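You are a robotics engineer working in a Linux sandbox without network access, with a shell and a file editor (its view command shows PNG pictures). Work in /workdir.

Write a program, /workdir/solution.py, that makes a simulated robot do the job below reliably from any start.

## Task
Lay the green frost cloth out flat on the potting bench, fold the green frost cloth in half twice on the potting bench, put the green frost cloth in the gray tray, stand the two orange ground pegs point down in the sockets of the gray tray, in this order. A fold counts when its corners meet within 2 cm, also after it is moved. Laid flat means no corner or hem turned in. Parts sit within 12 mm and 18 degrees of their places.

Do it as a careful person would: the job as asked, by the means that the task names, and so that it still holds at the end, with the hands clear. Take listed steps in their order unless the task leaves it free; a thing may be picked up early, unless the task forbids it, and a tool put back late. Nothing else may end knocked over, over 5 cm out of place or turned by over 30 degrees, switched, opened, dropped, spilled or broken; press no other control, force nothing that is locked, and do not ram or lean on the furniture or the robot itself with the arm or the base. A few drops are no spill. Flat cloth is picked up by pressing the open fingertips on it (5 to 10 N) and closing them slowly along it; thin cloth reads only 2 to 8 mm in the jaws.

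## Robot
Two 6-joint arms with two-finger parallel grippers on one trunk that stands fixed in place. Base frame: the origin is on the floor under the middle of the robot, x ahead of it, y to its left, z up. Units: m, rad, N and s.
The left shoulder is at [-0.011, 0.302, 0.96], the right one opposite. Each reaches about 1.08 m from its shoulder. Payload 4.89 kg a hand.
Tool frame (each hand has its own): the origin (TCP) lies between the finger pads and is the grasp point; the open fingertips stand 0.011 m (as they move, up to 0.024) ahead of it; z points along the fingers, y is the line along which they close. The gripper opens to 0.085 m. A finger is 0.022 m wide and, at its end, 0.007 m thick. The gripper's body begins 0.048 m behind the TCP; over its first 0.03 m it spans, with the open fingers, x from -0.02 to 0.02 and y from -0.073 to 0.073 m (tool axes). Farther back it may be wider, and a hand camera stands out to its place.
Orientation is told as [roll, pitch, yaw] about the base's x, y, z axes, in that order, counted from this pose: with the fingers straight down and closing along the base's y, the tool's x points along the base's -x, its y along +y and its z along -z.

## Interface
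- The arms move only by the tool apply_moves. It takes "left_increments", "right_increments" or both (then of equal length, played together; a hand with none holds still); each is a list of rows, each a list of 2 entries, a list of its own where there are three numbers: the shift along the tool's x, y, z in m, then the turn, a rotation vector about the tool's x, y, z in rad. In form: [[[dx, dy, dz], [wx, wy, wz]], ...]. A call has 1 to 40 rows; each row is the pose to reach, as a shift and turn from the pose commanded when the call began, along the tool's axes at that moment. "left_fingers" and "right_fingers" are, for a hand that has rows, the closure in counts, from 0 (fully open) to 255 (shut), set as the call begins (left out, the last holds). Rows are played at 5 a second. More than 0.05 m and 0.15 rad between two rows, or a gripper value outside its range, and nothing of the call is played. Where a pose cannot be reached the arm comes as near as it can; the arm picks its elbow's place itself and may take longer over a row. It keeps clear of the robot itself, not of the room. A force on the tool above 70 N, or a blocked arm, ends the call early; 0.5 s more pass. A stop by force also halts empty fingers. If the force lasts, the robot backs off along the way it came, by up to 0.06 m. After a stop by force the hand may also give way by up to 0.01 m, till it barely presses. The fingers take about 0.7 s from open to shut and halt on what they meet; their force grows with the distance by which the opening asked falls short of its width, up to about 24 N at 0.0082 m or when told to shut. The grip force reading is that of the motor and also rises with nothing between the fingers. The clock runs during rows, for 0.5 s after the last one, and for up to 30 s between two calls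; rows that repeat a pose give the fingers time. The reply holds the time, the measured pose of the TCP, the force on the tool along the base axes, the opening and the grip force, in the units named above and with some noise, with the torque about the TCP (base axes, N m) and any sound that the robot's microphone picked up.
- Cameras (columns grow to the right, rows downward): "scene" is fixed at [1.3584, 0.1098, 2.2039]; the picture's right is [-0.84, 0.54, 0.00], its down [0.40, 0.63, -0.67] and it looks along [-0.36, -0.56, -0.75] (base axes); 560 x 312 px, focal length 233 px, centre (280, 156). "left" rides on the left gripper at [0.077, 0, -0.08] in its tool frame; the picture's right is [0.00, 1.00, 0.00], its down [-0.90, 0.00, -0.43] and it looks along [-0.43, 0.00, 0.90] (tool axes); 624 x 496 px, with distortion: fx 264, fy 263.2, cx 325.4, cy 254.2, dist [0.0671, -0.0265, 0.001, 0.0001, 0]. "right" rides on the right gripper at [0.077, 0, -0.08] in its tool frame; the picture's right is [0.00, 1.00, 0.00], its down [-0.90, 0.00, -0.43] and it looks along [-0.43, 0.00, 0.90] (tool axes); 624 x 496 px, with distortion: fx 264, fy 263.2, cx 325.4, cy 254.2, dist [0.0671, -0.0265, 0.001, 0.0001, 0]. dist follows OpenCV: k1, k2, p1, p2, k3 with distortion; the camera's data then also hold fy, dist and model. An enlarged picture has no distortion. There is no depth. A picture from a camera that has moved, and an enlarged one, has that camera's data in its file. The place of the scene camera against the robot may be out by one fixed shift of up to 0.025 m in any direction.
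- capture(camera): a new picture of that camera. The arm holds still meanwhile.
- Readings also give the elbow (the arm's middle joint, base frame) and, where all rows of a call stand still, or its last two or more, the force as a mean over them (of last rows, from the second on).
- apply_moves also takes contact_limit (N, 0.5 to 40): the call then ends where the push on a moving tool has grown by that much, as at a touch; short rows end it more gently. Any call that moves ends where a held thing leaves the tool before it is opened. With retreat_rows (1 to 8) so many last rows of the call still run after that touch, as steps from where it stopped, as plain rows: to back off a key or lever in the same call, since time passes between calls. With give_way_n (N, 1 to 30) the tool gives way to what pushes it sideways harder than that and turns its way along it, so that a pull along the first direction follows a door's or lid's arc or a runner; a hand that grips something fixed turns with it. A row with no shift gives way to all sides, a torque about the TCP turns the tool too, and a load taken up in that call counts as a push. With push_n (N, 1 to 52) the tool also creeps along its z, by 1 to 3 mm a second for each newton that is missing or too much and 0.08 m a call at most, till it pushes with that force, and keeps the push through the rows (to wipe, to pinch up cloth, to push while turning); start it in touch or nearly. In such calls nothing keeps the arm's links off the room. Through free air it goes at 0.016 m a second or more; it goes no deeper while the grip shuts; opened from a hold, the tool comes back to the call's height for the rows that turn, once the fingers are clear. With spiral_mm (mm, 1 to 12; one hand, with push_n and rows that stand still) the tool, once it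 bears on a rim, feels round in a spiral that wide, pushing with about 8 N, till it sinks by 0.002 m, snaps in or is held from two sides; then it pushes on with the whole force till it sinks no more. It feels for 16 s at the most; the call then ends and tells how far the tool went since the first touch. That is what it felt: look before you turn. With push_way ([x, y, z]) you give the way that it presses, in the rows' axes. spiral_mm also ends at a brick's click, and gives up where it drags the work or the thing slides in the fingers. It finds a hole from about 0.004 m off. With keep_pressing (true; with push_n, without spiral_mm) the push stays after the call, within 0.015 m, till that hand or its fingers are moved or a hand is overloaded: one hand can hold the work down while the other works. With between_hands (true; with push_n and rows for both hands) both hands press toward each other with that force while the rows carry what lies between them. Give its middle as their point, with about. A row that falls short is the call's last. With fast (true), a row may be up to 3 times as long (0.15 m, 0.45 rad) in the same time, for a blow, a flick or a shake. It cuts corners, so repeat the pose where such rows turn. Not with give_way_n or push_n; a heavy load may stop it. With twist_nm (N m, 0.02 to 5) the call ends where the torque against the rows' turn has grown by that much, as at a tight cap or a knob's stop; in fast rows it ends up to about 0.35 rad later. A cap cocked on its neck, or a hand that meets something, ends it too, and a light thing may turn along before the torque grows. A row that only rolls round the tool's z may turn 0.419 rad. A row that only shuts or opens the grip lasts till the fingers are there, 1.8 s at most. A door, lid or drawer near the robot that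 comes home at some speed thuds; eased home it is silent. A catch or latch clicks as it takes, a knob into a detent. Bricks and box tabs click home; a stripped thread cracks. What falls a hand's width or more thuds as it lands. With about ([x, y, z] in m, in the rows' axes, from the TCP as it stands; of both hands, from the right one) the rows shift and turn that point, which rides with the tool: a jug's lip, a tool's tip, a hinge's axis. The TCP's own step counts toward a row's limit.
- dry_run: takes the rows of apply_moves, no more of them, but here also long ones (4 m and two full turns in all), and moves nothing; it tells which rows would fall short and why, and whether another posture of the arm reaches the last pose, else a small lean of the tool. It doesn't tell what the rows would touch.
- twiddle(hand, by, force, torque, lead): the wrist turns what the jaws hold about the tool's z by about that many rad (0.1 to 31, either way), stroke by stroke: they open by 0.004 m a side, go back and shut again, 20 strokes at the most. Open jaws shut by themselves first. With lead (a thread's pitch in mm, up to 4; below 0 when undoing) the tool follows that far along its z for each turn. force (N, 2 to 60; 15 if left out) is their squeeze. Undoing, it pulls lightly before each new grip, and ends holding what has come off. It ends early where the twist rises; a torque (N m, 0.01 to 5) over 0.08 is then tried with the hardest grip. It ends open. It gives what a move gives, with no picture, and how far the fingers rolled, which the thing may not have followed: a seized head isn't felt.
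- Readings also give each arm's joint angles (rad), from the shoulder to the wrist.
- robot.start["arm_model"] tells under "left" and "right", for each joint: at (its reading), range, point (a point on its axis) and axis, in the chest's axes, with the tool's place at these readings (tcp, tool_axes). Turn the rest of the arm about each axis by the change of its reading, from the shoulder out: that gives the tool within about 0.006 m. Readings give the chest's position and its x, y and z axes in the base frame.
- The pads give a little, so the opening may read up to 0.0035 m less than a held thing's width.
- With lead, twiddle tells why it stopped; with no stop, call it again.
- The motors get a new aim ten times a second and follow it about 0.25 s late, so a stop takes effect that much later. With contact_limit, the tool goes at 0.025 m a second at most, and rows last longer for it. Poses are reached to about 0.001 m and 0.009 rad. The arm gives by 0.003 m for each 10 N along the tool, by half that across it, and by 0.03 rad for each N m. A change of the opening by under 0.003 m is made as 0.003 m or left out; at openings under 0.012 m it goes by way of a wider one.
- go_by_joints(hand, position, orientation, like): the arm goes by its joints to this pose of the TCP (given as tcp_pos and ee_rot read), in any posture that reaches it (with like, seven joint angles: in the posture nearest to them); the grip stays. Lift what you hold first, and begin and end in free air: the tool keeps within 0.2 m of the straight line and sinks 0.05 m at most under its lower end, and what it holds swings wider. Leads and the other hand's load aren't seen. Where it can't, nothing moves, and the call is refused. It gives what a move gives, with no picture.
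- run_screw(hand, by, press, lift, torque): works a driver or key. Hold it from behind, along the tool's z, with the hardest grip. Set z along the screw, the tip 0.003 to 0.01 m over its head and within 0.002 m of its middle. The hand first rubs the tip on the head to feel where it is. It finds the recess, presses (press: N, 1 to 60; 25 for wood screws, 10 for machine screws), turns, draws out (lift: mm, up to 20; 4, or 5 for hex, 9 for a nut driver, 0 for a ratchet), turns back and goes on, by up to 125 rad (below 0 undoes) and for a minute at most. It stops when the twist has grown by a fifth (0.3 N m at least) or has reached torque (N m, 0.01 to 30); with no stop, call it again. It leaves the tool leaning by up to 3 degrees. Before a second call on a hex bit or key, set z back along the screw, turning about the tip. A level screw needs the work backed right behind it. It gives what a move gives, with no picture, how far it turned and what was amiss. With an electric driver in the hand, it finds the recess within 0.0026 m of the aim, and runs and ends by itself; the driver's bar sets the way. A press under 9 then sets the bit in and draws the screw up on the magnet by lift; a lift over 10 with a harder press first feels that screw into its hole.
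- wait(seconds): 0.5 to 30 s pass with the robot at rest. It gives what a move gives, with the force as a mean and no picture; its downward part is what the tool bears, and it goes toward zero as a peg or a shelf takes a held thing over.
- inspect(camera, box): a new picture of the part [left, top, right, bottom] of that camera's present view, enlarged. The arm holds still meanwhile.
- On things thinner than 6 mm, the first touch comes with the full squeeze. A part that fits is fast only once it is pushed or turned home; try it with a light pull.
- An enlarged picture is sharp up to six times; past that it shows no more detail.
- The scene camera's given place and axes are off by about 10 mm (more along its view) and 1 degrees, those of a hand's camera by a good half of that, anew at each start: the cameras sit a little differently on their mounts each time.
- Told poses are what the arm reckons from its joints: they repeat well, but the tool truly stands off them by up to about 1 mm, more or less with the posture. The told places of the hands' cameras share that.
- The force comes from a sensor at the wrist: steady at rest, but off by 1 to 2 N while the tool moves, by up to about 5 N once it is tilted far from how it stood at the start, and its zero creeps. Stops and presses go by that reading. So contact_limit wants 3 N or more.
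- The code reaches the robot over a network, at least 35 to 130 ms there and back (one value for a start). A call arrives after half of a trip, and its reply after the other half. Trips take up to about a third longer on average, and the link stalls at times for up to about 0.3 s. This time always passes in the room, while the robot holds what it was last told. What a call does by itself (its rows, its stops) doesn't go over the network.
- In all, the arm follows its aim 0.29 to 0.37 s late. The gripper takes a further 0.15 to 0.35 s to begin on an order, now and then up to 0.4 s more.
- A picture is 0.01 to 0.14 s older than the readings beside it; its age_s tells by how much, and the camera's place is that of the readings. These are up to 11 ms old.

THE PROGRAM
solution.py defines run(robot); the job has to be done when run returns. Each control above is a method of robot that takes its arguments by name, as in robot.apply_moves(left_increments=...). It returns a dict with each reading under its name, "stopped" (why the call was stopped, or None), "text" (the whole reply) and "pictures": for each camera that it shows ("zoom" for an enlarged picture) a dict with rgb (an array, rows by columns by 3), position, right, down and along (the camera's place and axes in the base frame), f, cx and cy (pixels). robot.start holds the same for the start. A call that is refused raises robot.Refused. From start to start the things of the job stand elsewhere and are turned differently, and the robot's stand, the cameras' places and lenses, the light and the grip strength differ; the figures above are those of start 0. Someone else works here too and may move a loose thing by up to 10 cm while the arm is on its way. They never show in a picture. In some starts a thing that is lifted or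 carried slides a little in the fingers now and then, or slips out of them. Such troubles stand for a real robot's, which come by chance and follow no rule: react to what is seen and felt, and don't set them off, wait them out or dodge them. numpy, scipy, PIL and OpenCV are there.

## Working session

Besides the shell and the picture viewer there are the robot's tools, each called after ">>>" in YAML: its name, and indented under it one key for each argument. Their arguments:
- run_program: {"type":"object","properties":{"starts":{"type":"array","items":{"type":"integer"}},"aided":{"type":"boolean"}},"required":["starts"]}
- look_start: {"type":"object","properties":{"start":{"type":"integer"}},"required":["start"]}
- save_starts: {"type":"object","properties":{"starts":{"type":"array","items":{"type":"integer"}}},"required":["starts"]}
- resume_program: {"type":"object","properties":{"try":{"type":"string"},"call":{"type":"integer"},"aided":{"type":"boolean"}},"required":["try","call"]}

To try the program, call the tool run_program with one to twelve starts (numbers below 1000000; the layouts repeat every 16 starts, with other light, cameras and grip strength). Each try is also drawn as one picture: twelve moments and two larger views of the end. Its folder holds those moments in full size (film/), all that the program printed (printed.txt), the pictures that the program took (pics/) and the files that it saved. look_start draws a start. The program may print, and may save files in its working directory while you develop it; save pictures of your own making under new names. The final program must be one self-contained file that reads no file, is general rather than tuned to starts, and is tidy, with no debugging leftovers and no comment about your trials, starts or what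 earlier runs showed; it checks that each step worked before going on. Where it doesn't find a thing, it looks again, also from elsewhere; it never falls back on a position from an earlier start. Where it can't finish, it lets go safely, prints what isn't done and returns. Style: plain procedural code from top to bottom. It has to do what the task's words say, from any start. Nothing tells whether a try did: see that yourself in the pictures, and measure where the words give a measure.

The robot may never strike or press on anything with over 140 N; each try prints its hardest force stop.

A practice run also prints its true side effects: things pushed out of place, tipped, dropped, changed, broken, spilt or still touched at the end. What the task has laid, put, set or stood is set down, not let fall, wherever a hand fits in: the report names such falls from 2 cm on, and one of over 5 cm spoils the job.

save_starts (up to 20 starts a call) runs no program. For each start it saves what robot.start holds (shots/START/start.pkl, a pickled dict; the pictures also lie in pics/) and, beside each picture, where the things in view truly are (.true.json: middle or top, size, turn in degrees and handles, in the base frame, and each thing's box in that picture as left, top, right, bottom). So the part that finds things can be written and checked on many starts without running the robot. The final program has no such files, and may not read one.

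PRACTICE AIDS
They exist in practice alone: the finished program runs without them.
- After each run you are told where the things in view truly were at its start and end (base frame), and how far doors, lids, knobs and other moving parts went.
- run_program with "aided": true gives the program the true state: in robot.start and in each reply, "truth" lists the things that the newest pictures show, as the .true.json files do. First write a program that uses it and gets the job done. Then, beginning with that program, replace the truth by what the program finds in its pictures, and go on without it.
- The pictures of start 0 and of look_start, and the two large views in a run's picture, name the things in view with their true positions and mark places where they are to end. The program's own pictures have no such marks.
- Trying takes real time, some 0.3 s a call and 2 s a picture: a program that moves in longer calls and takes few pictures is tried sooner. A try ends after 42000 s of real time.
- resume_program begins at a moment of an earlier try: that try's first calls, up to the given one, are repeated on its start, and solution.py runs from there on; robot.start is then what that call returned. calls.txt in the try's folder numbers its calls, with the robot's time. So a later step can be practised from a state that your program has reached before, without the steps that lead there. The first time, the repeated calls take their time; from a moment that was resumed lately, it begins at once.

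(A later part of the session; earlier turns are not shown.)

```bash
cd /workdir; wc -l dev/*.py | tail -60
```

```text
   128 dev/fold_dir.py
    68 dev/fold_old.py
   100 dev/fold_rev.py
    18 dev/geo.py
    30 dev/kin.py
    78 dev/lib0.py
   158 dev/lib1.py
    19 dev/main.py
    33 dev/main_dir.py
    98 dev/mock.py
    17 dev/mock2.py
    16 dev/mock3.py
    17 dev/montage.py
   146 dev/pegs.py
     9 dev/show.py
    16 dev/t1.py
    10 dev/t10.py
     7 dev/t11.py
     9 dev/t12.py
    22 dev/t13.py
    10 dev/t14.py
     7 dev/t15.py
    32 dev/t2.py
    14 dev/t3.py
    15 dev/t4.py
    12 dev/t5.py
    24 dev/t6.py
    16 dev/t7.py
    16 dev/t8.py
     6 dev/t9.py
    24 dev/x1.py
     2 dev/x10.py
     2 dev/x11.py
    49 dev/x12.py
    17 dev/x13.py
    12 dev/x14.py
    21 dev/x15.py
    20 dev/x16.py
    26 dev/x17.py
    34 dev/x18.py
    17 dev/x19.py
    48 dev/x2.py
    27 dev/x20.py
    27 dev/x21.py
     9 dev/x22.py
    48 dev/x23.py
    21 dev/x24.py
    24 dev/x25.py
    36 dev/x26.py
    17 dev/x27.py
    54 dev/x28.py
    23 dev/x29.py
    28 dev/x3.py
    38 dev/x4.py
    33 dev/x5.py
    18 dev/x6.py
    18 dev/x7.py
    25 dev/x8.py
    14 dev/x9.py
  5789 total
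```

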